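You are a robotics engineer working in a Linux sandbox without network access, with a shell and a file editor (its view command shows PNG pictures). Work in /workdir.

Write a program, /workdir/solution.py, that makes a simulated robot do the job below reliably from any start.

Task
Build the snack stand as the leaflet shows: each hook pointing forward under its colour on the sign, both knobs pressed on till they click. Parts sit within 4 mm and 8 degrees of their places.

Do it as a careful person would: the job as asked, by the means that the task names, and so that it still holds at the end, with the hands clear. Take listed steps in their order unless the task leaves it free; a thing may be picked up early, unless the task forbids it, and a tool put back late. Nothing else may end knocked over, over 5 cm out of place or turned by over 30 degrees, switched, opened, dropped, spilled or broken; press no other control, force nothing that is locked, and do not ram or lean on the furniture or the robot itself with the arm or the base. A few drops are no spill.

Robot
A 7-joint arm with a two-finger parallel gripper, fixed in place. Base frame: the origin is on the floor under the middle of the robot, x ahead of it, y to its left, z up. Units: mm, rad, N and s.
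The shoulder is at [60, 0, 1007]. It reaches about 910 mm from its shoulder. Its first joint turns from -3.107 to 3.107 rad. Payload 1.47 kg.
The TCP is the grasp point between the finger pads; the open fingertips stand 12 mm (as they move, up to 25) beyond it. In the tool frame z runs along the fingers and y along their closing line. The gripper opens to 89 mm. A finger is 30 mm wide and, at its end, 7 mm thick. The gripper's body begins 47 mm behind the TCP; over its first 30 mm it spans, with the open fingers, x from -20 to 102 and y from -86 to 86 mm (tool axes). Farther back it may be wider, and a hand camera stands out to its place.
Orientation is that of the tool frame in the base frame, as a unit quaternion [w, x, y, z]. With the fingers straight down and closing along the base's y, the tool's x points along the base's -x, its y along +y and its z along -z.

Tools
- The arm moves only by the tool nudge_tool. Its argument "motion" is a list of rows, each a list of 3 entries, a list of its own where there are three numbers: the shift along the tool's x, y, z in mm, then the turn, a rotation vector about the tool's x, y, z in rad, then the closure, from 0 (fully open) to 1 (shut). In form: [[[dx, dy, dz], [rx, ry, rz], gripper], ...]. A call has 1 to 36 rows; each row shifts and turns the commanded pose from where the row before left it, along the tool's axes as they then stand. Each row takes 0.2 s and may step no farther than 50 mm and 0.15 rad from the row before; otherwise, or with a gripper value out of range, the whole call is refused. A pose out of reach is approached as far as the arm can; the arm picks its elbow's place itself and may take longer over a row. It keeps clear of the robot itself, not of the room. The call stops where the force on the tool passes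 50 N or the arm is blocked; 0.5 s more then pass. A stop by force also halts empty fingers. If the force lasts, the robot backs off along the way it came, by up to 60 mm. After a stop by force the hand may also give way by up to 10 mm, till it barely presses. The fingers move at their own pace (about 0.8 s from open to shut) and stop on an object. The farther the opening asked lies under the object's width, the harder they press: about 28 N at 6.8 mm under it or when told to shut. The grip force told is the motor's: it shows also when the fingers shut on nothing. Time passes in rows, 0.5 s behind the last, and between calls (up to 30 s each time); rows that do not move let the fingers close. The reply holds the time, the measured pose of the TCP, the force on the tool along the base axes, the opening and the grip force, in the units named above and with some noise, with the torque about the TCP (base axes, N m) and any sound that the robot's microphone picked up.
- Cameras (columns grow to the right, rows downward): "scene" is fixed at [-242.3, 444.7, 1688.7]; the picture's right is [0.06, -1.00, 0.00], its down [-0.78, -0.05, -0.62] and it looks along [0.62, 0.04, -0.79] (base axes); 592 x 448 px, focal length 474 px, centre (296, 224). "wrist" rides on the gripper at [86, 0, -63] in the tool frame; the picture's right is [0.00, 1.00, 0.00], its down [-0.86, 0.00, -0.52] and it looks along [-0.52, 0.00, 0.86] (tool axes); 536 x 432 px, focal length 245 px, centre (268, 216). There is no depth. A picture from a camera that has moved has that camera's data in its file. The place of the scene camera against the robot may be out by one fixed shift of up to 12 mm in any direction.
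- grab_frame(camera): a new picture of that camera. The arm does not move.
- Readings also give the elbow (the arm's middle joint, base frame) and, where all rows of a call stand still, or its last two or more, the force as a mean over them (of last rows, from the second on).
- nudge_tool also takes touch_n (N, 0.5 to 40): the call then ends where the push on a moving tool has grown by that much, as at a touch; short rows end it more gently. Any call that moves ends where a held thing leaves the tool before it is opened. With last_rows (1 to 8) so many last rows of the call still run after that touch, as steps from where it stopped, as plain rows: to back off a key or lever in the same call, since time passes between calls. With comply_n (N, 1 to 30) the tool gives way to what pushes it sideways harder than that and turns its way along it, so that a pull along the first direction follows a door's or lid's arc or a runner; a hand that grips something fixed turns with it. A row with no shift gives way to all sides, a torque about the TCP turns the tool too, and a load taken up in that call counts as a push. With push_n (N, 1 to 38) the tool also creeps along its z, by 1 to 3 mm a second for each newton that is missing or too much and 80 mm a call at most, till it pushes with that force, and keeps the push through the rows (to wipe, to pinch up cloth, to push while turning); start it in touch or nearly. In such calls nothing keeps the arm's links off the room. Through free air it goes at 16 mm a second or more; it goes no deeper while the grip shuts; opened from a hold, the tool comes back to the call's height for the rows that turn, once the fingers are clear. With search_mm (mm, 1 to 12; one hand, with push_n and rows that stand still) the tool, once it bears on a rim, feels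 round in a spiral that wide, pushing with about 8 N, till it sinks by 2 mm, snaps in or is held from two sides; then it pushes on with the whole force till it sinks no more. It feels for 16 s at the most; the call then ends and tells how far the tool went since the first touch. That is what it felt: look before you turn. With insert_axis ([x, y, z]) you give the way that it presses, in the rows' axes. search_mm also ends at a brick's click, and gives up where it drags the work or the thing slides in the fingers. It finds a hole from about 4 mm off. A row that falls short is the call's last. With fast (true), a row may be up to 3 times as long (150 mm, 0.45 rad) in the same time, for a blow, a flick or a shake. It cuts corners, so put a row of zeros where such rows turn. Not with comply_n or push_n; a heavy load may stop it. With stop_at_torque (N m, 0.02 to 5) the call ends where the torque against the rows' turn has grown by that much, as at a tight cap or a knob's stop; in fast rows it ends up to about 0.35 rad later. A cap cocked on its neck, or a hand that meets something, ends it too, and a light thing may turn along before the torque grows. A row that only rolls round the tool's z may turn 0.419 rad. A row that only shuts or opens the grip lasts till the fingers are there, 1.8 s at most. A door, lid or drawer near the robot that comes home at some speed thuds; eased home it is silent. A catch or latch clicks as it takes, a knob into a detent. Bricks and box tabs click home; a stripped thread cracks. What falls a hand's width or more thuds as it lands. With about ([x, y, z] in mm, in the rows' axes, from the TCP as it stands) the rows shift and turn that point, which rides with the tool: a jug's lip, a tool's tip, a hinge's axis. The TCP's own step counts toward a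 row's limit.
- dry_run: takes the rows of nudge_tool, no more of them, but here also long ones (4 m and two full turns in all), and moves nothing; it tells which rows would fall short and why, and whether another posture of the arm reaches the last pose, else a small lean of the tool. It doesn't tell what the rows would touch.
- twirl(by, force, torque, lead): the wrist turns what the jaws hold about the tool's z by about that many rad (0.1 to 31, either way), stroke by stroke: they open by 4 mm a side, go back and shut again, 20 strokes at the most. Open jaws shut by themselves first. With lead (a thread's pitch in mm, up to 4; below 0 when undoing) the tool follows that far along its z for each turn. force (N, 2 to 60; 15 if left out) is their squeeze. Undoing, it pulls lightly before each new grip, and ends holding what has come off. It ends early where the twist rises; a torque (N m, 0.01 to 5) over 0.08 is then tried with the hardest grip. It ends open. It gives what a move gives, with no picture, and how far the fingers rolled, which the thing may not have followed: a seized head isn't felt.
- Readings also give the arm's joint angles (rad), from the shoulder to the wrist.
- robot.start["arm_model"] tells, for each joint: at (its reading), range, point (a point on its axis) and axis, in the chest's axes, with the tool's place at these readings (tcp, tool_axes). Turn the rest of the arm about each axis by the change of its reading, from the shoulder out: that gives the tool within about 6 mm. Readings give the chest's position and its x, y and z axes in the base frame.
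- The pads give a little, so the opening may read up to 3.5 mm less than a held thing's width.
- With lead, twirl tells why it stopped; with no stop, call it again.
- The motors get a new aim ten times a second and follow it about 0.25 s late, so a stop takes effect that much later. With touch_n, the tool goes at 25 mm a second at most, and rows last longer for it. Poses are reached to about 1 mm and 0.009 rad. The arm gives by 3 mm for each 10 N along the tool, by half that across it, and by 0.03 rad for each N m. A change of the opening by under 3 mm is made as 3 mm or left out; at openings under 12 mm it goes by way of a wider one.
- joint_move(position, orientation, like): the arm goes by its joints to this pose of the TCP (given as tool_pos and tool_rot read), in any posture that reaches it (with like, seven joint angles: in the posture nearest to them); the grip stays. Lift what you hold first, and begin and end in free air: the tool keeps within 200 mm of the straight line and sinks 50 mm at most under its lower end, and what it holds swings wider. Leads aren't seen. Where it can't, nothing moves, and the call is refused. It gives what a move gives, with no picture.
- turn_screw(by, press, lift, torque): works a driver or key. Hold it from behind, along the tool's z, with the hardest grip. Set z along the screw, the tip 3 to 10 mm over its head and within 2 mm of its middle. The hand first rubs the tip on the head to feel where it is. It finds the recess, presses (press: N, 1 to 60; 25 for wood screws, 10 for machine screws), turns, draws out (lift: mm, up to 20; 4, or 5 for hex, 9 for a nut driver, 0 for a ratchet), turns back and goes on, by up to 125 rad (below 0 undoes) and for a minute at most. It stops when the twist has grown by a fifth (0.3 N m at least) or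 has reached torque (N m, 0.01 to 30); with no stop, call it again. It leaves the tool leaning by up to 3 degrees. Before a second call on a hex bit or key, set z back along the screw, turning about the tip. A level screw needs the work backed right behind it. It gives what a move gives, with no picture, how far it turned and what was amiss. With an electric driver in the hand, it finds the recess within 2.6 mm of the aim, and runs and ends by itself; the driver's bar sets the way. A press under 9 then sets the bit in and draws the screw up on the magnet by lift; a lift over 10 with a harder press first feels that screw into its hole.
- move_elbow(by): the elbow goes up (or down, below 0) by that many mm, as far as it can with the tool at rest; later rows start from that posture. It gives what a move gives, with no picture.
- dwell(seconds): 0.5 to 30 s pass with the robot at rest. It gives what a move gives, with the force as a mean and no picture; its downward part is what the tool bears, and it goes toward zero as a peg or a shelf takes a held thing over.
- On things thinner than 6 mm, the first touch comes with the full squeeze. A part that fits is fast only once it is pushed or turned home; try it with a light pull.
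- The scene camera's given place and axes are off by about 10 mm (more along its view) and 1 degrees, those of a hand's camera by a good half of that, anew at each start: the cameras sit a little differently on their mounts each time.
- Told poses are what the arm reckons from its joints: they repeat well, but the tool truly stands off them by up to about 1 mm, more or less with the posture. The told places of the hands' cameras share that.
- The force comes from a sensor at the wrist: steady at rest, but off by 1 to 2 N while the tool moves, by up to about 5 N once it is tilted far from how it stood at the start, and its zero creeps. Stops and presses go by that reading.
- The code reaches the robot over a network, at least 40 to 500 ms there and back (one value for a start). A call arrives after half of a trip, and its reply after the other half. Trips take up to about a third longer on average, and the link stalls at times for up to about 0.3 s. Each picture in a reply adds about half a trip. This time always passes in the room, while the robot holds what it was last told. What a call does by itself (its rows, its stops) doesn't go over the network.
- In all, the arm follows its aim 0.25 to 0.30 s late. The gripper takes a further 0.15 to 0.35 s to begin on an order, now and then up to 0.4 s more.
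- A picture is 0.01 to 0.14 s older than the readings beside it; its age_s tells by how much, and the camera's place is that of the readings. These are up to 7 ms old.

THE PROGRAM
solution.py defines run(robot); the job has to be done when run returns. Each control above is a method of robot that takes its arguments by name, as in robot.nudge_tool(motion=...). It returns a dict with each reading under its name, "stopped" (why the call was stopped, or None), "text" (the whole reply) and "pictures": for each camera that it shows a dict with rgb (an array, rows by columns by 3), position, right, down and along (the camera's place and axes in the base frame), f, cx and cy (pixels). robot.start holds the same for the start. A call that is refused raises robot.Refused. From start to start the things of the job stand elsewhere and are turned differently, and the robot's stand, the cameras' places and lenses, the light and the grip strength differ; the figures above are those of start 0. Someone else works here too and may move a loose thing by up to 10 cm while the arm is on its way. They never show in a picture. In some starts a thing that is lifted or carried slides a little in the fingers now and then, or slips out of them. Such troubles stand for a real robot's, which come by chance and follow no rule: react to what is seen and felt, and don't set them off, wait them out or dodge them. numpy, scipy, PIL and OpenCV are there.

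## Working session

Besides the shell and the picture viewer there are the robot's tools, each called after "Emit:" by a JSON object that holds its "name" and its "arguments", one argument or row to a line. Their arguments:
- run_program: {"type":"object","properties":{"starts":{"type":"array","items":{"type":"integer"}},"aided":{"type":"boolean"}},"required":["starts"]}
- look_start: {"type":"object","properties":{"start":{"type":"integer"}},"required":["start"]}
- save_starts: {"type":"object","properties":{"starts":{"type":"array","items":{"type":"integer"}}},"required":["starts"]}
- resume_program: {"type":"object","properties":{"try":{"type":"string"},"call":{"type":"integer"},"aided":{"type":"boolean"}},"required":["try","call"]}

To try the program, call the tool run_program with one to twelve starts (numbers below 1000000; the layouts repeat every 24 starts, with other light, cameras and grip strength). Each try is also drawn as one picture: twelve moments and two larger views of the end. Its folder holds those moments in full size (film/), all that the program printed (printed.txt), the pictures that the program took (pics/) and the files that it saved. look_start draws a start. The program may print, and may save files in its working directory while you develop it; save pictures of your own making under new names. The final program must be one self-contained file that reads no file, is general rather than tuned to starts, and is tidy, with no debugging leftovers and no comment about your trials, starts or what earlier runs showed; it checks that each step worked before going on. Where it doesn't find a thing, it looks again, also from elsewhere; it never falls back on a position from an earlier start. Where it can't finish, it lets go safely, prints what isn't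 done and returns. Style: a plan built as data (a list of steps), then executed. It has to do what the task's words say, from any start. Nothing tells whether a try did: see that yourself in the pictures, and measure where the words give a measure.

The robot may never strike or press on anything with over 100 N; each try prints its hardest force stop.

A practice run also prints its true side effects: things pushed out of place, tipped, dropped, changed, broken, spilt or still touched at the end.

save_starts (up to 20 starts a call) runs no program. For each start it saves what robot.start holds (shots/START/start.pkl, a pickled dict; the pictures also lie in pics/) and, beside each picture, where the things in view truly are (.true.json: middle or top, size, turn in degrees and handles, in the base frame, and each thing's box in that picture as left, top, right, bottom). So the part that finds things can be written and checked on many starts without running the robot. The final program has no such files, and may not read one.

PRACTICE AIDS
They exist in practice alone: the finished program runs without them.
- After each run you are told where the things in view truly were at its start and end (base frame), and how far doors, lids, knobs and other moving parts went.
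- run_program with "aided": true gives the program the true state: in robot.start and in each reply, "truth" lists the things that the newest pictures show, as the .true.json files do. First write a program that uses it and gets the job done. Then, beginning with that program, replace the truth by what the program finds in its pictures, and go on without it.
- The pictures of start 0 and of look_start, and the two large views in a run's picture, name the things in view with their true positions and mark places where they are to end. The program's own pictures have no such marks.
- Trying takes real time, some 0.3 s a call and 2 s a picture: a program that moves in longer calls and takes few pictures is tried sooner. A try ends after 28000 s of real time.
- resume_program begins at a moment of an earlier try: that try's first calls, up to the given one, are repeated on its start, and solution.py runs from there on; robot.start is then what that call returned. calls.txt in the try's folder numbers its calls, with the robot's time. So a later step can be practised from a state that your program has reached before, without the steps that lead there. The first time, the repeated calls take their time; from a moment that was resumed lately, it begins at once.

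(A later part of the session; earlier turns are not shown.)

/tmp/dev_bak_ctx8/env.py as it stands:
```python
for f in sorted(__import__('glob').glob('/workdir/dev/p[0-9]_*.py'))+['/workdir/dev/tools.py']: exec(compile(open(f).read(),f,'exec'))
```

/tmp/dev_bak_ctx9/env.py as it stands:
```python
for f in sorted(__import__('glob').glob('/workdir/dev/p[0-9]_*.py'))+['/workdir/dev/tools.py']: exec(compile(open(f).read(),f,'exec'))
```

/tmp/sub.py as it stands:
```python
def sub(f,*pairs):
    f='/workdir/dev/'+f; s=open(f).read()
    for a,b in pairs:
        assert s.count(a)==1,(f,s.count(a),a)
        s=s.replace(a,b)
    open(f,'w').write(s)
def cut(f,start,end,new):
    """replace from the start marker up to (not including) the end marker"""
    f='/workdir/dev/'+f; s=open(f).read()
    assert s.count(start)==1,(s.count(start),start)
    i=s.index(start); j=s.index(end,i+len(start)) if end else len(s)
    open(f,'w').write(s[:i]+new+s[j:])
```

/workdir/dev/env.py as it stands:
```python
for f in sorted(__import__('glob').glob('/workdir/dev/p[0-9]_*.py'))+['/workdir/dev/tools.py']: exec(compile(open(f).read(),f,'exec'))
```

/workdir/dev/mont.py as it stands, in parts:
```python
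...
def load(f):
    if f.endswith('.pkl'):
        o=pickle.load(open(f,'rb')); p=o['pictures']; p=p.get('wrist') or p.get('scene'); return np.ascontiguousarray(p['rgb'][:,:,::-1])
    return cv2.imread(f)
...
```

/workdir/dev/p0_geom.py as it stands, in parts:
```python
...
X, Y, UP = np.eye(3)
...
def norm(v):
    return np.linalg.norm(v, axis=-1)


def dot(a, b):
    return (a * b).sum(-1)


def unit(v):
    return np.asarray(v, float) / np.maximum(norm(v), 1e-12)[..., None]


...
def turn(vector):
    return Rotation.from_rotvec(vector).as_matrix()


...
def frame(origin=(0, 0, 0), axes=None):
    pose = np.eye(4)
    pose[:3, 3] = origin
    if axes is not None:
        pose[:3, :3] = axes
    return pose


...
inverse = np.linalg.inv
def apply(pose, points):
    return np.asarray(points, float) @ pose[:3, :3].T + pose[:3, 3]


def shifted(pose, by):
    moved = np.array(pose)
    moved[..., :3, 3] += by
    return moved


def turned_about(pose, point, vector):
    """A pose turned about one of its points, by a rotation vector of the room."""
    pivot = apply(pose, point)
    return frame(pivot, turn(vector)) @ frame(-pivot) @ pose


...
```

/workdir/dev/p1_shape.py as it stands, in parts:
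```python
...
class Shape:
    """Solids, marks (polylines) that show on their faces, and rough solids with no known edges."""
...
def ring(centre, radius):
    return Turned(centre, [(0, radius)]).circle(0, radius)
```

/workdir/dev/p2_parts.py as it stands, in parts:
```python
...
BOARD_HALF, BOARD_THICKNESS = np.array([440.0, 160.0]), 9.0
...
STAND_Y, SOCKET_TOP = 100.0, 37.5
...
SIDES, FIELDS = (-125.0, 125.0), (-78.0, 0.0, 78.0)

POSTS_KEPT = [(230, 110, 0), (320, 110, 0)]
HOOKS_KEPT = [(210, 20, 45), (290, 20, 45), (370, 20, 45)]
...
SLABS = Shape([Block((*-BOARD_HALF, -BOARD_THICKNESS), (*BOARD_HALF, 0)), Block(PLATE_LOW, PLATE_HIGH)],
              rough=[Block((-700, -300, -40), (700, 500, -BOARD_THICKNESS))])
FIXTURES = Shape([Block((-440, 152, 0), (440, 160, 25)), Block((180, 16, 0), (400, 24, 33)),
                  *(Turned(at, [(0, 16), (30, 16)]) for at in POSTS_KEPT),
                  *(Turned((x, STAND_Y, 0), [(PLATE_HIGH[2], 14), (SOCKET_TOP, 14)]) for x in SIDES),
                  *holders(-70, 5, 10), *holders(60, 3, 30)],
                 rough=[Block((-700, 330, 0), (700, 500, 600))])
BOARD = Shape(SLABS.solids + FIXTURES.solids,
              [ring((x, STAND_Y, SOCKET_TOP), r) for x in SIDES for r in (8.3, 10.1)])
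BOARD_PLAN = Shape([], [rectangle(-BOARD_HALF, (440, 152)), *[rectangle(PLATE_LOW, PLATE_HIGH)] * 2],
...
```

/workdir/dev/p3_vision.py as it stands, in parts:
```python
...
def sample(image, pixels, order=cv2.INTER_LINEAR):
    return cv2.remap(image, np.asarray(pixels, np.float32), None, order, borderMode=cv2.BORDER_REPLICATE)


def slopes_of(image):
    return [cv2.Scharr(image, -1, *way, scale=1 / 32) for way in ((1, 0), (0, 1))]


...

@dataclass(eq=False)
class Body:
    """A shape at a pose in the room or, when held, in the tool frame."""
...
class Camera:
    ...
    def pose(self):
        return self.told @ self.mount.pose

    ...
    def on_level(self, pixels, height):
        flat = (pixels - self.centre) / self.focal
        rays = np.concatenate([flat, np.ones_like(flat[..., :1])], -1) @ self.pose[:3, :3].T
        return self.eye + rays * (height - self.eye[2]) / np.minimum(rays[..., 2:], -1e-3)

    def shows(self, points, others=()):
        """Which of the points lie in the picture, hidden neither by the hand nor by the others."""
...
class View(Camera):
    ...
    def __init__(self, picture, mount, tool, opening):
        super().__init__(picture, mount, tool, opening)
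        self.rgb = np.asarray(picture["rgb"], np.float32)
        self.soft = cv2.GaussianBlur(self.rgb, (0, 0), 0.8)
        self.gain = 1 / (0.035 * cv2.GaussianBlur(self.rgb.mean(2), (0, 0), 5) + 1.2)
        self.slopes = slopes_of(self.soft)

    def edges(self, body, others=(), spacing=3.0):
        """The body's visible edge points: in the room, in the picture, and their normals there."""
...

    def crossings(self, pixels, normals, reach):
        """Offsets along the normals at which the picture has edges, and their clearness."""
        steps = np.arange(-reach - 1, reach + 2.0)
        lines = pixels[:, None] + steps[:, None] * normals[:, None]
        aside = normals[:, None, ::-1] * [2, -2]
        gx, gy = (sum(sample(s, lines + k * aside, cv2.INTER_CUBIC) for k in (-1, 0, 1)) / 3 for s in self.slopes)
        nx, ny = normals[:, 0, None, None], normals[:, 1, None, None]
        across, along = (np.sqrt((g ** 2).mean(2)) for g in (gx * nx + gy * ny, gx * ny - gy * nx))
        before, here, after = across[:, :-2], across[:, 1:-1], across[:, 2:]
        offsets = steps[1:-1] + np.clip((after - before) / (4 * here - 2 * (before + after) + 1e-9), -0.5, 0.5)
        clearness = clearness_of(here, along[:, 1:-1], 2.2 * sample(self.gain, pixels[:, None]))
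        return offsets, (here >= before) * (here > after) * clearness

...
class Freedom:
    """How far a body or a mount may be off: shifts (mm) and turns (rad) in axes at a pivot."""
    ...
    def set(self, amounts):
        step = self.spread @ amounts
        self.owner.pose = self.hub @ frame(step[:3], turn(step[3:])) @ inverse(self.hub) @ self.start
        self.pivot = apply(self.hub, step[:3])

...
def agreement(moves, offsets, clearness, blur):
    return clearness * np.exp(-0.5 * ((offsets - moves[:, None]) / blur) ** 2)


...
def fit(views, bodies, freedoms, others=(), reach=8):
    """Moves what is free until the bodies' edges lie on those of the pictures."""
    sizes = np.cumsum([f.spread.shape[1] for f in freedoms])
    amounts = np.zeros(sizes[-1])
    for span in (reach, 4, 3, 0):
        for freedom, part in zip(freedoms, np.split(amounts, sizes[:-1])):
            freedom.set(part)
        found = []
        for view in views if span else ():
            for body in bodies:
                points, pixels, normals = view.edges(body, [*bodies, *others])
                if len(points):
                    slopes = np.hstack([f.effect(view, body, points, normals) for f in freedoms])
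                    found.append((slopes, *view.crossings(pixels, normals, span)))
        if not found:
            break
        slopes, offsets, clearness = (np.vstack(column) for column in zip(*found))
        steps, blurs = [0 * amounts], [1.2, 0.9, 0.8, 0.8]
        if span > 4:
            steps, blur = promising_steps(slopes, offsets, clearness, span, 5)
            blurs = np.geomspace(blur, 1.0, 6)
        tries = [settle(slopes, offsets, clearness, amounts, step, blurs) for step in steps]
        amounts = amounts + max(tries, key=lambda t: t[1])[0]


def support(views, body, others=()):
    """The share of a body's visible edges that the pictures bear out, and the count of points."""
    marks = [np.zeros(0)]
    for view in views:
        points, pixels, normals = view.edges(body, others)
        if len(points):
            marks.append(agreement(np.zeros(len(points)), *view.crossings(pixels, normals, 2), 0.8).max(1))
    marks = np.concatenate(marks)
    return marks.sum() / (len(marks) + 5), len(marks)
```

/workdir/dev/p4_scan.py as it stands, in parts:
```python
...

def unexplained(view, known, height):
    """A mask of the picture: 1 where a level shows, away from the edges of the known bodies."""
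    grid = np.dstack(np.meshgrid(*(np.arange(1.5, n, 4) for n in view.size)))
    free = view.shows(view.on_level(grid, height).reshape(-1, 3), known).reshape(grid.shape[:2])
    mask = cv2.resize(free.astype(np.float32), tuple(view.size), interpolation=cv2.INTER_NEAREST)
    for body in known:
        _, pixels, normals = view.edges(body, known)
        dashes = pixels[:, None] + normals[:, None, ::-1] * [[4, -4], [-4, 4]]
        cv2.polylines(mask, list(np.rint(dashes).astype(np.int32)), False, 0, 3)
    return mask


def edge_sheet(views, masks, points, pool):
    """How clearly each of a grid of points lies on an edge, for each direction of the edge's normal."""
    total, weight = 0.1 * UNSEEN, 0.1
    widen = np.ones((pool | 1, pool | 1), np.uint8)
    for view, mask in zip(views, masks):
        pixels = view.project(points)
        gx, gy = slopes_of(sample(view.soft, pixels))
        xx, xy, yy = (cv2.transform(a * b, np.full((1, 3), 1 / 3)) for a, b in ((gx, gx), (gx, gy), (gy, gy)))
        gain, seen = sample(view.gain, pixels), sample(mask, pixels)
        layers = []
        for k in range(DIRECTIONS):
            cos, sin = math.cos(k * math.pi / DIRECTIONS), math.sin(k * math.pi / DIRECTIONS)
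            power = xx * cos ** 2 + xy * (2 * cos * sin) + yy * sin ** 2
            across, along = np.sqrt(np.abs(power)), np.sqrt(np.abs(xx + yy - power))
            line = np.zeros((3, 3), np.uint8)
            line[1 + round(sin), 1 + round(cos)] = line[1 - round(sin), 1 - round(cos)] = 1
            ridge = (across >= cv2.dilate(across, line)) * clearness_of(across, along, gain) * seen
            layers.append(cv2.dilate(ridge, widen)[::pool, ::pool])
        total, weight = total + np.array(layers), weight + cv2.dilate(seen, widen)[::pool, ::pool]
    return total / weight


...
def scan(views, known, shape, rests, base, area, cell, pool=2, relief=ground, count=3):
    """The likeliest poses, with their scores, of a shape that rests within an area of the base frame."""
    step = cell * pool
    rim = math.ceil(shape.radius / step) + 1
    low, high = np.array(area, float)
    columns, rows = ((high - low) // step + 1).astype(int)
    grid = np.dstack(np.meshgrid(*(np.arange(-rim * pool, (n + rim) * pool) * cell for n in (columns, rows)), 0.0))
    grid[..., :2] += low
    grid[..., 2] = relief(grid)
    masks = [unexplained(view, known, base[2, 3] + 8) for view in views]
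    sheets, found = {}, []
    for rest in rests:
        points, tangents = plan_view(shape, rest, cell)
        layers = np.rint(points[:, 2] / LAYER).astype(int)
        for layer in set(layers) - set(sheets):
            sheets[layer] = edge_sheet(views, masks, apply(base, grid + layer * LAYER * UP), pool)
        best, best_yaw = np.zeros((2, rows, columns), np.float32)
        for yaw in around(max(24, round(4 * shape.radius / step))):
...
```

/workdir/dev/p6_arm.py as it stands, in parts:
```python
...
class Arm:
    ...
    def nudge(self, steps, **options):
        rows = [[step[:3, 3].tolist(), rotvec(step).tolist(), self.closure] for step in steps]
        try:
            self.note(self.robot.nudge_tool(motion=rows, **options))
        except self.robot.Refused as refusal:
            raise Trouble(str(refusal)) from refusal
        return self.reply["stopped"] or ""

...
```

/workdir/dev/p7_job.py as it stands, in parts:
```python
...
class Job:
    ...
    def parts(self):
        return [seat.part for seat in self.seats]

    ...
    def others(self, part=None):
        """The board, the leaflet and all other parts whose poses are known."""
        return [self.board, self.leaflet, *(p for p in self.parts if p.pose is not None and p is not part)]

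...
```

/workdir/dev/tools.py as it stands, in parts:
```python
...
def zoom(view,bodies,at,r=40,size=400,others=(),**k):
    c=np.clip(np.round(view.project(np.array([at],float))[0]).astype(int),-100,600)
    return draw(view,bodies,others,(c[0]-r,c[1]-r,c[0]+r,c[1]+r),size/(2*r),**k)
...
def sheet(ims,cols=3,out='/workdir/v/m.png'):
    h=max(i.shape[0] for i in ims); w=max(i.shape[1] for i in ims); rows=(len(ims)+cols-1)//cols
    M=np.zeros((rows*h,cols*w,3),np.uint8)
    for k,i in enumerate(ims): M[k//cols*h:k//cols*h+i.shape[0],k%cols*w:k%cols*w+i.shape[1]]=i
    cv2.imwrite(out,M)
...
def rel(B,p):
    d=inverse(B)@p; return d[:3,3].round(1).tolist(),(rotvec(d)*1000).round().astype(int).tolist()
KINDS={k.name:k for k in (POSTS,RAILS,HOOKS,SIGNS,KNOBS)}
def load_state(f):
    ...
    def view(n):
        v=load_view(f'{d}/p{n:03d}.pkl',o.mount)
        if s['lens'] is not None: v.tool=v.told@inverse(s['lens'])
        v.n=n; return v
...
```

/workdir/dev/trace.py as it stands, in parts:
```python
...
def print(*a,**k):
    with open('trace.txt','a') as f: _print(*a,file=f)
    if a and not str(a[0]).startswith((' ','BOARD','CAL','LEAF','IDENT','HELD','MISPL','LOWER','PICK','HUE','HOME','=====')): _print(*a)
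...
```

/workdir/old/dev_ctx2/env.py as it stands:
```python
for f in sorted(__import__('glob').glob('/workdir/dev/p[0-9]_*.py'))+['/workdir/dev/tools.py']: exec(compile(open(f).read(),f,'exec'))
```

View /workdir/v/m.png

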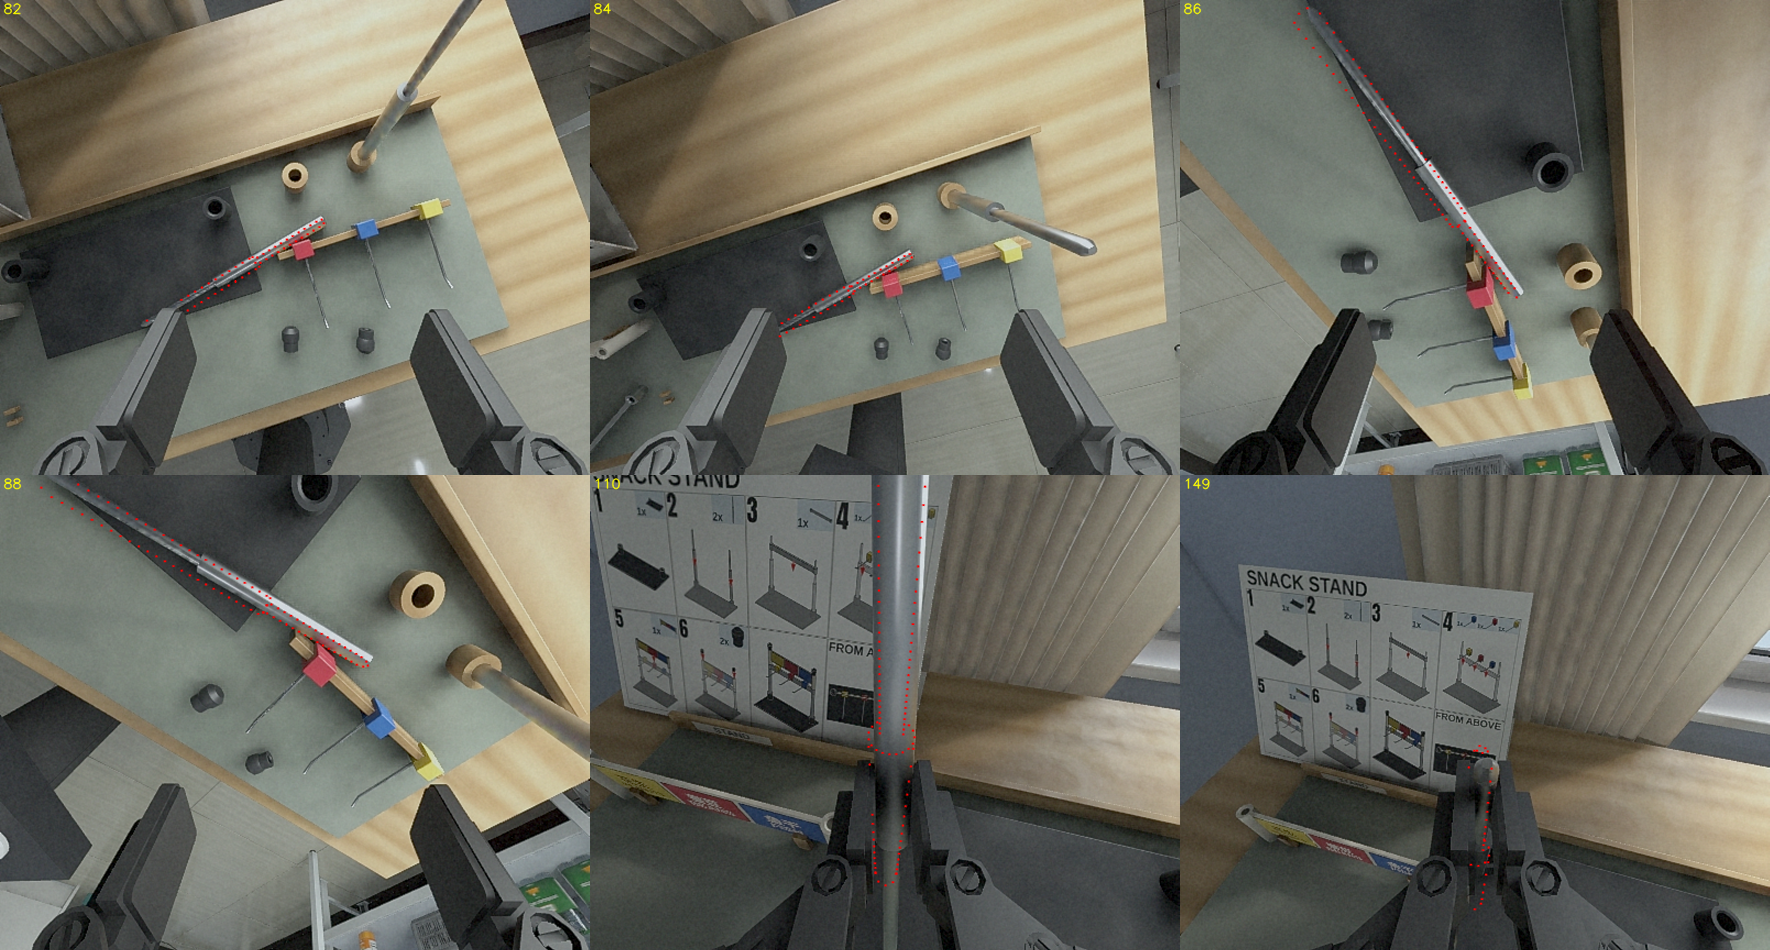

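```bash
cd /workdir/dev; cat > /tmp/v1.py <<'E'
exec(open('/workdir/dev/env.py').read())
d='/workdir/runs/022_start20'
o=load_state(d+'/s092_ident.pkl'); vs=[o.view(n) for n in o.raw['views'][0]]
p=o.parts[0]; oth=o.others(p); B=o.board.pose
print([t for t in vs[-1].truth if t['name']=='stand post'])
wrong=p.pose
print('wrong',support(vs,p,oth),[round(support([v],p,oth)[0],2) for v in vs])
res=[]
for dv in (-4,0,4):
  for z in (8,12):
    p.pose=B@frame((249,47+dv,z),turn(np.array([173,-1529,162])/1000))
    fit(vs,[p],[Freedom(p,[2.5]*3,(0.02,0.02,0),p.shape.middle)],oth)
    s=support(vs,p,oth); res.append((s[0],p.pose)); print(rel(B,p.pose),s,[round(support([v],p,oth)[0],2) for v in vs])
p.pose=max(res,key=lambda r:r[0])[1]
ims=[]
for v in vs[2:5]:
    ims+= [zoom(v,[],p.middle,r=130,size=560),zoom(v,[p],p.middle,r=130,size=560,others=oth,spacing=8)]
sheet(ims[0::2]+ims[1::2],3)
E
OMP_NUM_THREADS=1 python3 /tmp/v1.py
```

```text
[{'name': 'stand post', 'centre': [528.0, 327.0, 764.0], 'size': [16.0, 16.0, 263.0], 'yaw': -118.0, 'tilt': 87, 'foot_top_z': [746.0, 782.0]}, {'name': 'stand post', 'centre': [732.0, 251.0, 880.0], 'size': [16.0, 16.0, 263.0], 'yaw': -45.0, 'tilt': 0, 'foot_top_z': [749.0, 1012.0]}]
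wrong (np.float64(0.4444555026655545), 817) [np.float64(0.45), np.float64(0.59), np.float64(0.45), np.float64(0.47), np.float64(0.38), np.float64(0.32)]
([250.5, 46.4, 4.2], [164, -1490, 159]) (np.float64(0.45486457885941284), 834) [np.float64(0.51), np.float64(0.48), np.float64(0.44), np.float64(0.44), np.float64(0.44), np.float64(0.37)]
([251.1, 46.9, 12.5], [168, -1522, 158]) (np.float64(0.44642054750986754), 829) [np.float64(0.4), np.float64(0.51), np.float64(0.42), np.float64(0.43), np.float64(0.47), np.float64(0.39)]
([249.9, 46.6, 6.5], [173, -1528, 162]) (np.float64(0.4648145881596699), 818) [np.float64(0.55), np.float64(0.41), np.float64(0.44), np.float64(0.49), np.float64(0.45), np.float64(0.39)]
([250.5, 46.5, 4.3], [164, -1490, 160]) (np.float64(0.45428260306944107), 834) [np.float64(0.5), np.float64(0.48), np.float64(0.44), np.float64(0.44), np.float64(0.44), np.float64(0.38)]
([250.5, 46.5, 4.3], [164, -1490, 160]) (np.float64(0.454488513045756), 834) [np.float64(0.5), np.float64(0.49), np.float64(0.44), np.float64(0.44), np.float64(0.44), np.float64(0.37)]
([250.5, 46.5, 4.4], [164, -1490, 160]) (np.float64(0.4536633984093548), 834) [np.float64(0.49), np.float64(0.49), np.float64(0.44), np.float64(0.45), np.float64(0.44), np.float64(0.37)]
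```

View /workdir/v/m.png

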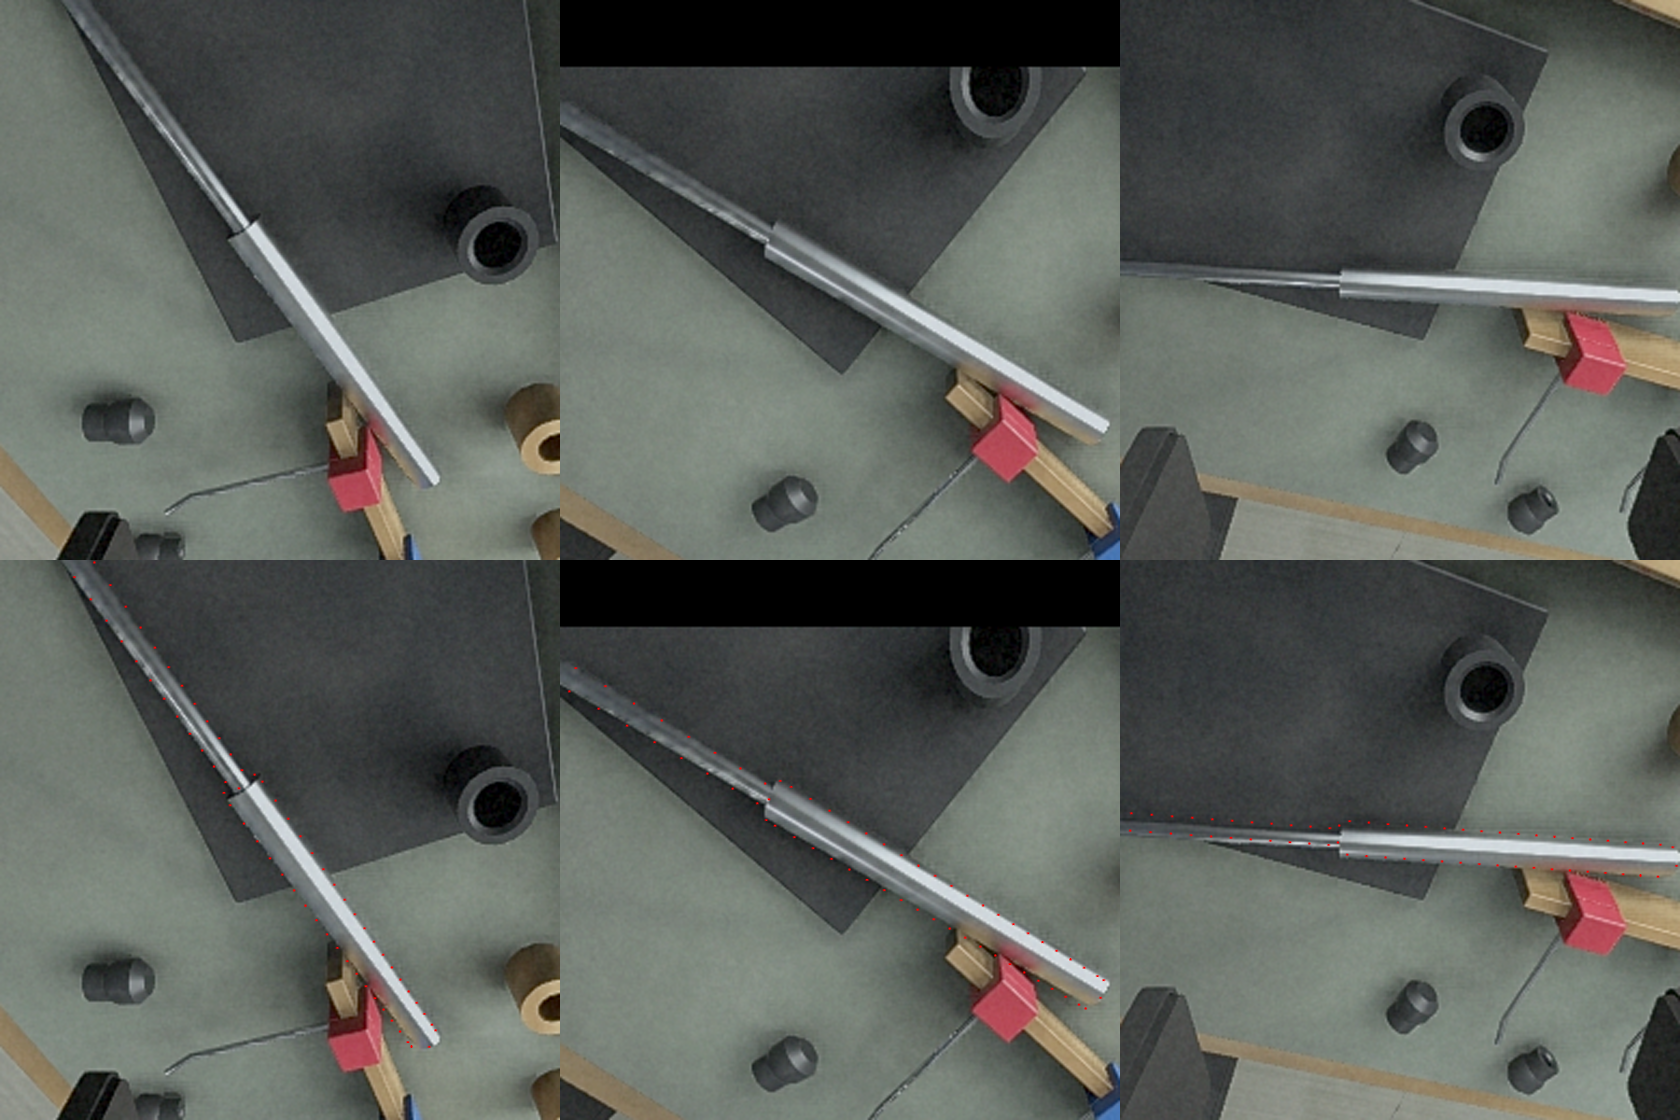

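```bash
cd /workdir/dev; cat t_edge.py | head -60; cat t_held.py | head -40; ls /workdir/runs/0{18,19,20,21,22}_*/s*_ident.pkl | wc -l;  ls /workdir/runs/0{18,19,20,21,22}_*/s*_held.pkl | wc -l; du -sh /workdir/runs; df -h /workdir | tail -1
```

```text
"""true vs false knob support under variants of the edge measure"""
exec(open('/workdir/dev/env.py').read())
import re
def cases():
    for d in sorted(glob.glob('/workdir/runs/019_start*')+glob.glob('/workdir/runs/020_start*')):
        n=0; pics=[]; k=0
        for l in open(d+'/trace.txt'):
            m=re.match(r'  #(\d+) ',l)
            if m:
                n=int(m[1])
                if 'picture' in l: pics.append(n)
            m=re.match(r'IDENT knob \w+ .*est-true \[(.*?)\]',l)
            if m and norm(np.array(eval(m[1])))<3 and n<110:
                S=load_state(f'{d}/s{n:03d}_ident.pkl'); vs=[S.view(j) for j in pics[-2:]]
                T=[np.array(t['centre']) for t in vs[0].truth if t['name']=='end knob']
                ps=[p for p in S.parts[7:] if p.pose is not None and all(v.shows(p.middle[None]).all() for v in vs) and min(norm(p.middle-t) for t in T)<3]
                if ps: yield d.split('/')[-1],n,S,vs,min(ps,key=lambda p:norm(p.middle-vs[0].eye)),T
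def refit(b,vs,O):
    fit(vs,[b],[Freedom(b,[2.5]*3,[.12]*3,KNOB.middle)],O); return support(vs,b,O)
if __name__=='__main__':
    out=[]
    for d,n,S,vs,p,T in cases():
        O=S.others(p); area=apply(inverse(S.board.pose),p.middle)[:2]+[[-110],[110]]
        g=scan(vs,O,KNOB,KNOBS.rests,S.board.pose,area,1.5,count=4)
        W=World(S.board.pose,O[1:])
        false=[q for _,q in g if min(norm(apply(q,KNOB.middle)-t) for t in T)>30 and KNOB.hull.gaps(q,W.things)[0]>-3][:5]
        rank=[k for k,(_,q) in enumerate(g) if norm(apply(q,KNOB.middle)-p.middle)<6]
        out.append((d,n,[v.n for v in vs],S.parts.index(p),false)); print(d,n,'rank',rank[:1],'scores %.2f'%g[0][0],[round(s,2) for s,q in g if any(q is f for f in false)][:1],flush=True)
    pickle.dump(out,open('/tmp/edge_cases.pkl','wb'))
exec(open('/workdir/dev/env.py').read())
import re
NAMES={'post':'stand post','rail':'hook rail','hook':'packet hook','sign':'snack sign','knob':'end knob'}
def cases(pat):
    for d in sorted(glob.glob(f'/workdir/runs/{pat}')):
        n=0;k=0
        for l in open(d+'/trace.txt'):
            m=re.match(r'  #(\d+) ',l)
            if m: n=int(m[1])
            m=re.match(r'PICK (\w+) cost \S+ (\(.*?\))',l)
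            if m: point=eval(m[2]); k=0
            m=re.match(r'HELD (\w+) off ([\d.]+) vs grip \[(.*?)\] \[(.*?)\]',l)
            if m:
                k+=1
                if k>2 or n>560: continue
                S=load_state(f'{d}/s{n:03d}_held.pkl'); p=[p for p in S.parts if p.held][0]; v=S.view(n)
                slid=frame(np.array(m[3].split(),float),turn(np.array(m[4].split(),float)/1000))
                T=[t['centre'] for t in v.truth if t['name']==NAMES[m[1]]]
                if not T: continue
                c=min(T,key=lambda c:norm(apply(v.tool,p.middle)-c))
                yield d.split('/')[-1],n,m[1],S,v,p,inverse(slid)@p.pose,point,np.array(c)
def one(v,p,O,taken,point,shifts,turns,reach):
    t=Body(p.shape,taken,True); fit([v],[t],[Freedom(t,shifts,turns,point,np.eye(3))],O,reach); return t,support([v],t,O)[0]
if __name__=='__main__':
    from collections import defaultdict
    R=defaultdict(lambda:defaultdict(list))
    for d,n,kind,S,v,p,taken,point,c in cases('019_start*'):
        O=S.others(p); st=min(.04,1/p.shape.radius)
        def err(pose): return S.board.pose[:3,:3].T@(apply(v.tool@pose,p.shape.middle)-c)
        R[kind]['taken'].append((d,err(taken),0)); R[kind]['run'].append((d,err(p.pose),0))
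        for name,a in dict(old=((1,.6,.7),(st,1/45,st),8),tight=((.5,.3,.15),(st/3,.008,st/3),8),tighter=((.3,.2,.06),(st/6,.004,st/6),8),wide=((7,.3,5),(st/3,.15,st/3),26)).items():
            t,s=one(v,p,O,taken,point,*a); R[kind][name].append((d,err(t.pose),s))
    pickle.dump({k:dict(v) for k,v in R.items()},open('/tmp/R.pkl','wb'))
    for kind in R:
        for name,x in R[kind].items():
            E=np.array([e for _,e,_ in x]); s=np.array([s for *_,s in x])
            print(f'{kind} {name:8s} n={len(E)} mean',E.mean(0),'std',E.std(0),'max',np.abs(E).max(0),'support %.2f min %.2f'%(s.mean(),s.min()))
        for ref in ('tight','tighter'): print('   wide gain over',ref,np.sort([w[2]-t[2] for w,t in zip(R[kind]['wide'],R[kind][ref])])[-6:])
738
715
3.9G	/workdir/runs
/dev/vda        252G  5.3G   76G   7% /ls: cannot access '/workdir/runs/021_*/s*_held.pkl': No such file or directory
```

```bash
cd /workdir/dev; cat > /tmp/e1.py <<'E'
exec(open('/tmp/sub.py').read())
sub('p2_parts.py',
("""BOARD = Shape(SLABS.solids + FIXTURES.solids,
              [ring((x, STAND_Y, SOCKET_TOP), r) for x in SIDES for r in (8.3, 10.1)])""",
"""BOARD = Shape(SLABS.solids + FIXTURES.solids,
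              [TABLE_RIM, *(ring((x, STAND_Y, SOCKET_TOP), r) for x in SIDES for r in (8.3, 10.1))])"""),
("""POSTS_KEPT = [""","""TABLE_RIM = [(x, y, -BOARD_THICKNESS) for x, y in ((-598, 200), (-598, -188.4), (598, -188.4), (598, 200))]
POSTS_KEPT = ["""))
sub('p3_vision.py',
("""@dataclass(eq=False)
class Body:""",'''CROWD = 16


def weights_of(normals):
    """Weights for the points of an outline, so that those of no one direction outvote the others."""
    return np.minimum(1, CROWD / (np.abs(normals @ normals.T) > 0.97).sum(1))


@dataclass(eq=False)
class Body:'''),
("""        self.slopes = slopes_of(self.soft)
""","""        self.slopes, self.masks = slopes_of(self.soft), {}
"""),
("""    def crossings(self""",'''    def unexplained(self, known):
        """A mask of the picture: 0 along the edges of the known bodies, 1 elsewhere."""
        key = b"".join(body.pose.tobytes() for body in (self.mount, *known))
        if key not in self.masks:
            self.masks = {key: np.ones(self.size[::-1], np.float32)}
            for body in known:
                _, pixels, normals = self.edges(body, known)
                dashes = pixels[:, None] + normals[:, None, ::-1] * [[4, -4], [-4, 4]]
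                cv2.polylines(self.masks[key], list(np.rint(dashes).astype(np.int32)), False, 0, 3)
        return self.masks[key]

    def crossings(self'''),
("""                    found.append((slopes, *view.crossings(pixels, normals, span)))
""","""                    offsets, clearness = view.crossings(pixels, normals, span)
                    found.append((slopes, offsets, clearness * (weights_of(normals)[:, None] if FITW else 1)))
"""))
cut('p3_vision.py','def support(',None,'''FITW, MASK = True, True


def support(views, body, others=()):
    """The share of a body's visible edges that the pictures bear out, and their count.

    Edges that the other bodies account for are left out.
    """
    borne, count = 0.0, 0.0
    for view in views:
        points, pixels, normals = view.edges(body, others)
        if len(points):
            weights = weights_of(normals)
            if MASK:
                weights *= sample(view.unexplained([o for o in others if o is not body]), pixels[:, None])[:, 0]
            borne += weights @ agreement(np.zeros(len(points)), *view.crossings(pixels, normals, 2), 0.8).max(1)
            count += weights.sum()
    return borne / (count + 5), count
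''')
cut('p4_scan.py','def unexplained(','def edge_sheet','''def open_ground(view, known, height):
    """A mask of the picture: 1 where a level shows, away from the edges of the known bodies."""
    grid = np.dstack(np.meshgrid(*(np.arange(1.5, n, 4) for n in view.size)))
    free = view.shows(view.on_level(grid, height).reshape(-1, 3), known).reshape(grid.shape[:2])
    mask = cv2.resize(free.astype(np.float32), tuple(view.size), interpolation=cv2.INTER_NEAREST)
    return mask * view.unexplained(known)


''')
sub('p4_scan.py',("masks = [unexplained(view","masks = [open_ground(view"))
E
python3 /tmp/e1.py
cat > t_ident.py <<'E'
"""true vs false support of identified parts, under variants (CROWD, FITW, MASK).  t_ident.py collect | eval half"""
exec(open('/workdir/dev/env.py').read())
import re
NAMES={'post':'stand post','rail':'hook rail','hook':'packet hook','sign':'snack sign','knob':'end knob'}
def collect():
    out=[]
    for d in sorted(glob.glob('/workdir/runs/02[012]_start*')):
        n=0; seen={}
        for l in open(d+'/trace.txt'):
            m=re.match(r'  #(\d+) ',l)
            if m: n=int(m[1])
            m=re.match(r'IDENT (\w+) True .*est-true \[(.*?)\] true \[(.*?)\] yaw \S+ tilt (\d+)',l)
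            if m and norm(np.array(eval(m[2])))<4.5:
                s=pickle.load(open(f'{d}/s{n:03d}_ident.pkl','rb'))
                ks=[k for k,v in enumerate(s['views']) if v and v[-1]==n and s['parts'][k][0]==m[1]]
                key=(m[1],tuple(np.round(np.array(eval(m[3]))/15)))
                if ks and key not in seen: seen[key]=1; out.append((d,n,ks[0],m[1],int(m[4]),eval(m[3])))
    return out
def refit(b,vs,O,slack=2.5):
    size=np.ptp(b.shape.corners,axis=0); turns=np.minimum(.12,2*slack/np.sqrt(dot(size,size)-size**2))
    fit(vs,[b],[Freedom(b,[slack]*3,turns,b.shape.middle)],O); return support(vs,b,O)
VARIANTS=dict(old=(1e4,False,False),mask=(1e4,False,True),w16=(16,False,True),f16=(16,True,True),f30=(30,True,True),f10=(10,True,True))
if __name__=='__main__':
    C=collect(); half=int(sys.argv[1]); rng=np.random.default_rng(0)
    lying=[c for c in C if c[3]=='post' and c[4]>30]
    C=lying+[c for k,c in enumerate(C) if c not in lying and k%3==0]
    R=[]
    for d,n,k,kind,tilt,true in C[half::2]:
        S=load_state(f'{d}/s{n:03d}_ident.pkl'); p=S.parts[k]; vs=[S.view(j) for j in S.raw['views'][k][-2:]]; O=S.others(p); good=p.pose
        T=[np.array(t['centre']) for t in vs[-1].truth if t['name']==NAMES[kind]]; c=min(T,key=lambda t:norm(t-p.middle))
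        axis=good[:3,np.ptp(p.shape.corners,axis=0).argmax()]
        starts={'true':shifted(good,rng.normal(size=3)*1.5),'along':shifted(good,axis*rng.choice([-1,1])*32),'aside':shifted(good,unit(np.cross(axis,UP)+1e-3*X)*30)}
        if kind in('post','hook','knob') and (tilt>30 or kind=='hook'): starts['reversed']=turned_about(good,p.shape.middle,math.pi*UP)
        area=apply(inverse(S.board.pose),p.middle)[:2]+[[-110],[110]]
        MASK=True
        g=[q for _,q in scan(vs,O+[p],p.shape,KINDS[kind].rests,S.board.pose,area,1.5,count=2) if all(norm(apply(q,p.shape.middle)-t)>40 for t in T)]
        for j,q in enumerate(g[:2]): starts[f'guess{j}']=q
        row={}
        for name,(CROWD,FITW,MASK) in VARIANTS.items():
            for s,q in starts.items():
                b=Body(p.shape,q); sh,cn=refit(b,vs,O); row[name,s]=(sh,cn,S.board.pose[:3,:3].T@(b.middle-c))
        R.append((d[14:],n,kind,tilt,true,row))
    pickle.dump(R,open(f'/tmp/ident{half}.pkl','wb')); print(len(R))
E
export OMP_NUM_THREADS=1; (time python3 t_ident.py 0) 2>&1 | tail -5 & python3 t_ident.py 1 2>&1 | tail -5; wait
```

```text
37

real	1m13.752s
user	1m12.413s
sys	0m0.472s
37
```

```bash
cd /workdir/dev; cat > t_ident_show.py <<'E'
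import pickle,numpy as np
np.set_printoptions(suppress=True,precision=2,linewidth=200)
R=pickle.load(open('/tmp/ident0.pkl','rb'))+pickle.load(open('/tmp/ident1.pkl','rb'))
V=list(dict.fromkeys(k[0] for k in R[0][-1]))
for kind in ('post','lying','rail','hook','sign','knob'):
    rows=[r for r in R if (r[2]==kind and not(kind=='post' and r[3]>30)) or (kind=='lying' and r[2]=='post' and r[3]>30)]
    print(kind,len(rows))
    for v in V:
        T=np.array([r[-1][v,'true'][0] for r in rows]); E=np.array([r[-1][v,'true'][2] for r in rows]); N=np.array([r[-1][v,'true'][1] for r in rows])
        F={}; M=[]
        for r in rows:
            t=r[-1][v,'true']; worst=0
            for (vv,s),(sh,cn,e) in r[-1].items():
                if vv==v and s!='true' and (s=='reversed' or np.linalg.norm(e)>12):
                    F.setdefault(s[:5],[]).append(sh); worst=max(worst,sh)
            M.append(t[0]-worst)
        print(f'  {v:5s} true mean {T.mean():.2f} low {np.sort(T)[:3]} n {N.mean():.0f} rms {np.sqrt((E**2).mean(0))} | false max',{s:round(float(max(x)),2) for s,x in F.items()},'margin',np.sort(M)[:3])
E
python3 t_ident_show.py
```

```text
post 16
  old   true mean 0.67 low [0.57 0.57 0.64] n 154 rms [1.07 1.1  1.25] | false max {'along': 0.56, 'aside': 0.24, 'guess': 0.68} margin [0.   0.02 0.03]
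  mask  true mean 0.67 low [0.55 0.62 0.62] n 115 rms [1.07 1.1  1.25] | false max {'along': 0.56, 'aside': 0.24, 'guess': 0.58} margin [0.14 0.15 0.16]
  w16   true mean 0.61 low [0.52 0.53 0.53] n 50 rms [1.07 1.1  1.25] | false max {'along': 0.42, 'aside': 0.2, 'guess': 0.48} margin [0.12 0.14 0.18]
  f16   true mean 0.61 low [0.52 0.53 0.54] n 50 rms [1.04 1.09 1.23] | false max {'along': 0.43, 'aside': 0.2, 'guess': 0.48} margin [0.13 0.14 0.17]
  f30   true mean 0.64 low [0.54 0.56 0.58] n 68 rms [1.06 1.1  1.26] | false max {'along': 0.46, 'aside': 0.22, 'guess': 0.53} margin [0.13 0.15 0.16]
  f10   true mean 0.59 low [0.49 0.49 0.51] n 42 rms [1.04 1.09 1.23] | false max {'along': 0.4, 'aside': 0.19, 'guess': 0.38} margin [0.16 0.21 0.21]
lying 3
  old   true mean 0.57 low [0.53 0.55 0.64] n 328 rms [1.35 2.34 0.69] | false max {'along': 0.58, 'aside': 0.15, 'rever': 0.54, 'guess': 0.65} margin [-0.    0.01  0.09]
  mask  true mean 0.58 low [0.53 0.54 0.65] n 308 rms [1.35 2.34 0.69] | false max {'along': 0.59, 'aside': 0.14, 'rever': 0.54, 'guess': 0.64} margin [0.   0.01 0.09]
  w16   true mean 0.53 low [0.46 0.54 0.58] n 63 rms [1.35 2.34 0.69] | false max {'along': 0.4, 'aside': 0.12, 'rever': 0.35, 'guess': 0.64} margin [-0.06  0.18  0.19]
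  f16   true mean 0.54 low [0.46 0.56 0.6 ] n 63 rms [1.28 2.33 0.81] | false max {'along': 0.4, 'aside': 0.12, 'rever': 0.35, 'guess': 0.64} margin [-0.05  0.19  0.21]
  f30   true mean 0.55 low [0.49 0.56 0.61] n 90 rms [1.3  2.34 0.82] | false max {'along': 0.47, 'aside': 0.13, 'rever': 0.42, 'guess': 0.64} margin [-0.03  0.13  0.15]
  f10   true mean 0.53 low [0.44 0.56 0.59] n 52 rms [1.16 2.37 0.91] | false max {'along': 0.34, 'aside': 0.12, 'rever': 0.3, 'guess': 0.63} margin [-0.04  0.2   0.27]
rail 5
  old   true mean 0.69 low [0.59 0.63 0.71] n 349 rms [1.81 0.79 1.46] | false max {'along': 0.54, 'aside': 0.18, 'guess': 0.61} margin [0.02 0.11 0.17]
  mask  true mean 0.72 low [0.65 0.7  0.73] n 279 rms [1.81 0.79 1.46] | false max {'along': 0.54, 'aside': 0.18, 'guess': 0.47} margin [0.14 0.17 0.21]
  w16   true mean 0.55 low [0.49 0.52 0.52] n 105 rms [1.81 0.79 1.46] | false max {'along': 0.23, 'aside': 0.11, 'guess': 0.28} margin [0.25 0.27 0.29]
  f16   true mean 0.55 low [0.51 0.52 0.55] n 105 rms [1.33 0.83 1.79] | false max {'along': 0.23, 'aside': 0.09, 'guess': 0.25} margin [0.29 0.31 0.32]
  f30   true mean 0.61 low [0.56 0.57 0.6 ] n 133 rms [1.35 0.81 1.75] | false max {'along': 0.31, 'aside': 0.12, 'guess': 0.33} margin [0.26 0.27 0.31]
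  f10   true mean 0.54 low [0.47 0.51 0.52] n 81 rms [1.33 0.84 1.84] | false max {'along': 0.19, 'aside': 0.08, 'guess': 0.22} margin [0.32 0.32 0.33]
hook 18
  old   true mean 0.66 low [0.53 0.58 0.6 ] n 349 rms [1.15 1.16 0.81] | false max {'along': 0.35, 'aside': 0.28, 'rever': 0.35, 'guess': 0.5} margin [0.17 0.18 0.21]
  mask  true mean 0.66 low [0.53 0.56 0.61] n 293 rms [1.15 1.16 0.81] | false max {'along': 0.31, 'aside': 0.15, 'rever': 0.31, 'guess': 0.49} margin [0.18 0.2  0.25]
  w16   true mean 0.63 low [0.48 0.48 0.57] n 64 rms [1.15 1.16 0.81] | false max {'along': 0.27, 'aside': 0.17, 'rever': 0.21, 'guess': 0.49} margin [0.18 0.22 0.24]
  f16   true mean 0.63 low [0.49 0.49 0.57] n 65 rms [1.15 1.13 0.75] | false max {'along': 0.27, 'aside': 0.2, 'rever': 0.2, 'guess': 0.49} margin [0.18 0.22 0.25]
  f30   true mean 0.66 low [0.51 0.52 0.58] n 114 rms [1.15 1.12 0.74] | false max {'along': 0.3, 'aside': 0.24, 'rever': 0.21, 'guess': 0.49} margin [0.21 0.21 0.27]
  f10   true mean 0.61 low [0.46 0.49 0.58] n 42 rms [1.15 1.13 0.73] | false max {'along': 0.25, 'aside': 0.17, 'rever': 0.2, 'guess': 0.49} margin [0.15 0.27 0.27]
sign 7
  old   true mean 0.70 low [0.64 0.66 0.68] n 543 rms [1.36 0.62 1.43] | false max {'along': 0.51, 'aside': 0.35, 'guess': 0.55} margin [0.1  0.15 0.23]
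  mask  true mean 0.70 low [0.64 0.66 0.67] n 401 rms [1.36 0.62 1.43] | false max {'along': 0.49, 'aside': 0.23, 'guess': 0.52} margin [0.14 0.14 0.25]
  w16   true mean 0.67 low [0.6  0.67 0.68] n 116 rms [1.36 0.62 1.43] | false max {'along': 0.2, 'aside': 0.12, 'guess': 0.27} margin [0.41 0.44 0.44]
  f16   true mean 0.69 low [0.63 0.69 0.69] n 116 rms [1.34 0.59 1.48] | false max {'along': 0.21, 'aside': 0.09, 'guess': 0.27} margin [0.42 0.44 0.5 ]
  f30   true mean 0.70 low [0.66 0.69 0.69] n 157 rms [1.35 0.59 1.44] | false max {'along': 0.26, 'aside': 0.12, 'guess': 0.31} margin [0.37 0.39 0.46]
  f10   true mean 0.67 low [0.61 0.68 0.68] n 84 rms [1.33 0.6  1.5 ] | false max {'along': 0.19, 'aside': 0.09, 'guess': 0.22} margin [0.46 0.48 0.49]
knob 25
  old   true mean 0.67 low [0.47 0.57 0.6 ] n 150 rms [0.85 1.06 1.03] | false max {'along': 0.27, 'aside': 0.2, 'rever': 0.49, 'guess': 0.44} margin [0.14 0.14 0.17]
  mask  true mean 0.67 low [0.47 0.57 0.59] n 144 rms [0.85 1.06 1.03] | false max {'along': 0.24, 'aside': 0.16, 'rever': 0.48, 'guess': 0.5} margin [0.11 0.14 0.17]
  w16   true mean 0.67 low [0.46 0.57 0.59] n 113 rms [0.85 1.06 1.03] | false max {'along': 0.23, 'aside': 0.15, 'rever': 0.48, 'guess': 0.49} margin [0.11 0.12 0.19]
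  f16   true mean 0.67 low [0.47 0.56 0.59] n 113 rms [0.85 1.04 1.03] | false max {'along': 0.23, 'aside': 0.14, 'rever': 0.48, 'guess': 0.49} margin [0.12 0.12 0.24]
  f30   true mean 0.67 low [0.47 0.56 0.59] n 138 rms [0.85 1.06 1.03] | false max {'along': 0.24, 'aside': 0.16, 'rever': 0.48, 'guess': 0.5} margin [0.11 0.14 0.16]
  f10   true mean 0.66 low [0.46 0.55 0.59] n 87 rms [0.86 1.03 1.03] | false max {'along': 0.21, 'aside': 0.14, 'rever': 0.45, 'guess': 0.41} margin [0.09 0.13 0.25]
```

```bash
cd /workdir/dev; cat > /tmp/q.py <<'E'
import pickle,numpy as np
np.set_printoptions(suppress=True,precision=0,linewidth=200)
R=pickle.load(open('/tmp/ident0.pkl','rb'))+pickle.load(open('/tmp/ident1.pkl','rb'))
for d,n,kind,tilt,true,row in R:
    for (v,s),(sh,cn,e) in row.items():
        if v=='f16' and s!='true' and (s=='reversed' or np.linalg.norm(e)>12) and sh>.36: print(d,n,kind,tilt,s,'%.2f/%.0f'%(sh,cn),'true %.2f/%.0f'%row[v,'true'][:2],'at',true+e,'vs',true)
E
python3 /tmp/q.py
```

```text
022_start20 139 post 88 along 0.40/59 true 0.60/60 at [-195.   93.   12.] vs (-170.0, 80.0, 13.0)
022_start20 139 post 88 guess0 0.64/37 true 0.60/60 at [-261.  179.   -2.] vs (-170.0, 80.0, 13.0)
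020_start17 146 post 0 guess1 0.44/17 true 0.64/56 at [295. 158.   4.] vs (319.0, 110.0, 131.0)
020_start17 237 hook 1 guess1 0.38/57 true 0.63/43 at [ -1. 142.  53.] vs (-79.0, 53.0, 184.0)
020_start8 88 post 0 guess0 0.38/14 true 0.62/58 at [274. 158.   6.] vs (321.0, 109.0, 127.0)
020_start8 88 post 0 guess1 0.40/23 true 0.62/58 at [241. 162.  -1.] vs (321.0, 109.0, 127.0)
020_start8 331 knob 90 reversed 0.37/108 true 0.67/113 at [ 98. -65.  10.] vs (100.0, -66.0, 8.0)
020_start9 100 post 0 along 0.39/42 true 0.60/54 at [230. 108. 100.] vs (230.0, 109.0, 131.0)
021_start19 60 knob 90 reversed 0.48/71 true 0.59/75 at [ 167. -146.   11.] vs (170.0, -145.0, 11.0)
022_start13 110 post 0 along 0.43/47 true 0.72/49 at [321. 111. 101.] vs (322.0, 109.0, 132.0)
022_start15 84 post 0 guess1 0.48/10 true 0.61/49 at [-173.  159.   -2.] vs (-124.0, 100.0, 137.0)
020_start14 78 post 0 along 0.40/48 true 0.63/47 at [229. 110.  95.] vs (228.0, 111.0, 130.0)
020_start14 78 post 0 guess1 0.43/4 true 0.63/47 at [230. 159.  -2.] vs (228.0, 111.0, 130.0)
020_start17 206 hook 3 guess0 0.49/11 true 0.67/60 at [111.  58.  61.] vs (209.0, -26.0, 29.0)
020_start22 44 knob 90 reversed 0.38/143 true 0.77/141 at [  10. -121.   12.] vs (9.0, -123.0, 12.0)
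020_start22 159 post 0 guess0 0.38/12 true 0.62/54 at [ 19. 160.   4.] vs (124.0, 102.0, 138.0)
020_start8 43 knob 90 reversed 0.40/114 true 0.68/118 at [ 97. -66.   6.] vs (98.0, -67.0, 7.0)
020_start9 419 knob 0 guess0 0.37/13 true 0.79/89 at [ 23. 152.  11.] vs (124.0, 99.0, 274.0)
020_start9 419 knob 0 guess1 0.49/21 true 0.79/89 at [132. 157.  12.] vs (124.0, 99.0, 274.0)
021_start2 56 knob 90 reversed 0.37/79 true 0.68/87 at [ -74. -125.   10.] vs (-72.0, -124.0, 11.0)
022_start11 124 post 0 along 0.38/37 true 0.64/41 at [-126.  101.  107.] vs (-124.0, 99.0, 137.0)
022_start15 144 post 0 guess0 0.40/14 true 0.55/57 at [ 21. 159.   4.] vs (125.0, 100.0, 137.0)
```

```bash
cd /workdir/dev; cat > moves.py <<'E'
"""moves.py RUNGLOB: parts whose true place changed between two pictures with open or empty fingers all along"""
import sys,glob,pickle,re,numpy as np
N=('stand post','hook rail','packet hook','snack sign','end knob')
for d in sorted(g for a in sys.argv[1:] for g in glob.glob(f'/workdir/runs/{a}')):
    fs=sorted(glob.glob(d+'/p[0-9]*.pkl'),key=lambda f:int(re.search(r'/p(\d+)',f)[1]))
    first={}; picked=set(); picks=[]; n=0
    for l in open(d+'/trace.txt'):
        m=re.match(r'  #(\d+) ',l)
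        if m: n=int(m[1])
        if l.startswith('PICK'): picks.append((n,l.split()[1]))
        m=re.match(r'  #(\d+) nudge.* o=([\d.]+)/(\d\d)',l)
        if m and picks and len(picks[-1])==2: picks[-1]+=(n,)
    shut={k:min([p[2] for p in picks if p[1]==k and len(p)>2],default=1e9) for k in ('post','rail','hook','sign','knob')}
    told=set()
    for f in fs:
        k=int(re.search(r'/p(\d+)',f)[1]); o=pickle.load(open(f,'rb'))
        for t in o.get('truth') or []:
            if t['name'] in N and k<shut[t['name'].split()[-1]]:
                c=np.array(t['centre'],float); F=first.setdefault(t['name'],[])
                if k<=6 and all(np.linalg.norm(c-q)>8 for q in F): F.append(c)
                elif F and k>6 and min(np.linalg.norm(c-q) for q in F)>8 and t['name'] not in told:
                    told.add(t['name']); print(d[14:],k,t['name'],c,'from',F,'tool',o['tool'][:3,3].round(),'picks',picks[:4])
E
python3 moves.py '018_*' '019_*' '020_*' '021_*' '022_*' 2>&1 | cut -c1-330 | head -50
```

```text
019_start22 241 packet hook [531. 189. 778.] from [array([636.,  84., 778.]), array([523., 197., 778.]), array([579., 141., 778.])] tool [401. 274. 919.] picks [(79, 'knob', 88), (117, 'post', 123), (142, 'post', 148), (230, 'post', 236)]
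020_start7 38 end knob [285. 349. 760.] from [array([376., 277., 760.]), array([192., 355., 760.])] tool [186. 354. 834.] picks []
022_start13 119 packet hook [531. 199. 778.] from [array([671., 120., 778.]), array([558., 233., 778.]), array([615., 176., 778.])] tool [ 556.  336. 1032.] picks [(61, 'post', 67), (81, 'post', 87), (110, 'post', 116)]
022_start13 119 hook rail [ 58. 713. 760.] from [array([193., 629., 760.])] tool [ 556.  336. 1032.] picks [(61, 'post', 67), (81, 'post', 87), (110, 'post', 116)]
022_start13 119 snack sign [127. 734. 784.] from [array([262., 651., 784.])] tool [ 556.  336. 1032.] picks [(61, 'post', 67), (81, 'post', 87), (110, 'post', 116)]
022_start13 119 end knob [302. 323. 761.] from [array([438., 237., 760.]), array([457., 188., 760.])] tool [ 556.  336. 1032.] picks [(61, 'post', 67), (81, 'post', 87), (110, 'post', 116)]
022_start16 195 packet hook [571. 149. 778.] from [array([600., 120., 778.]), array([487., 233., 778.]), array([544., 176., 778.])] tool [ 625.  214. 1029.] picks [(66, 'post', 75), (101, 'post', 107)]
```

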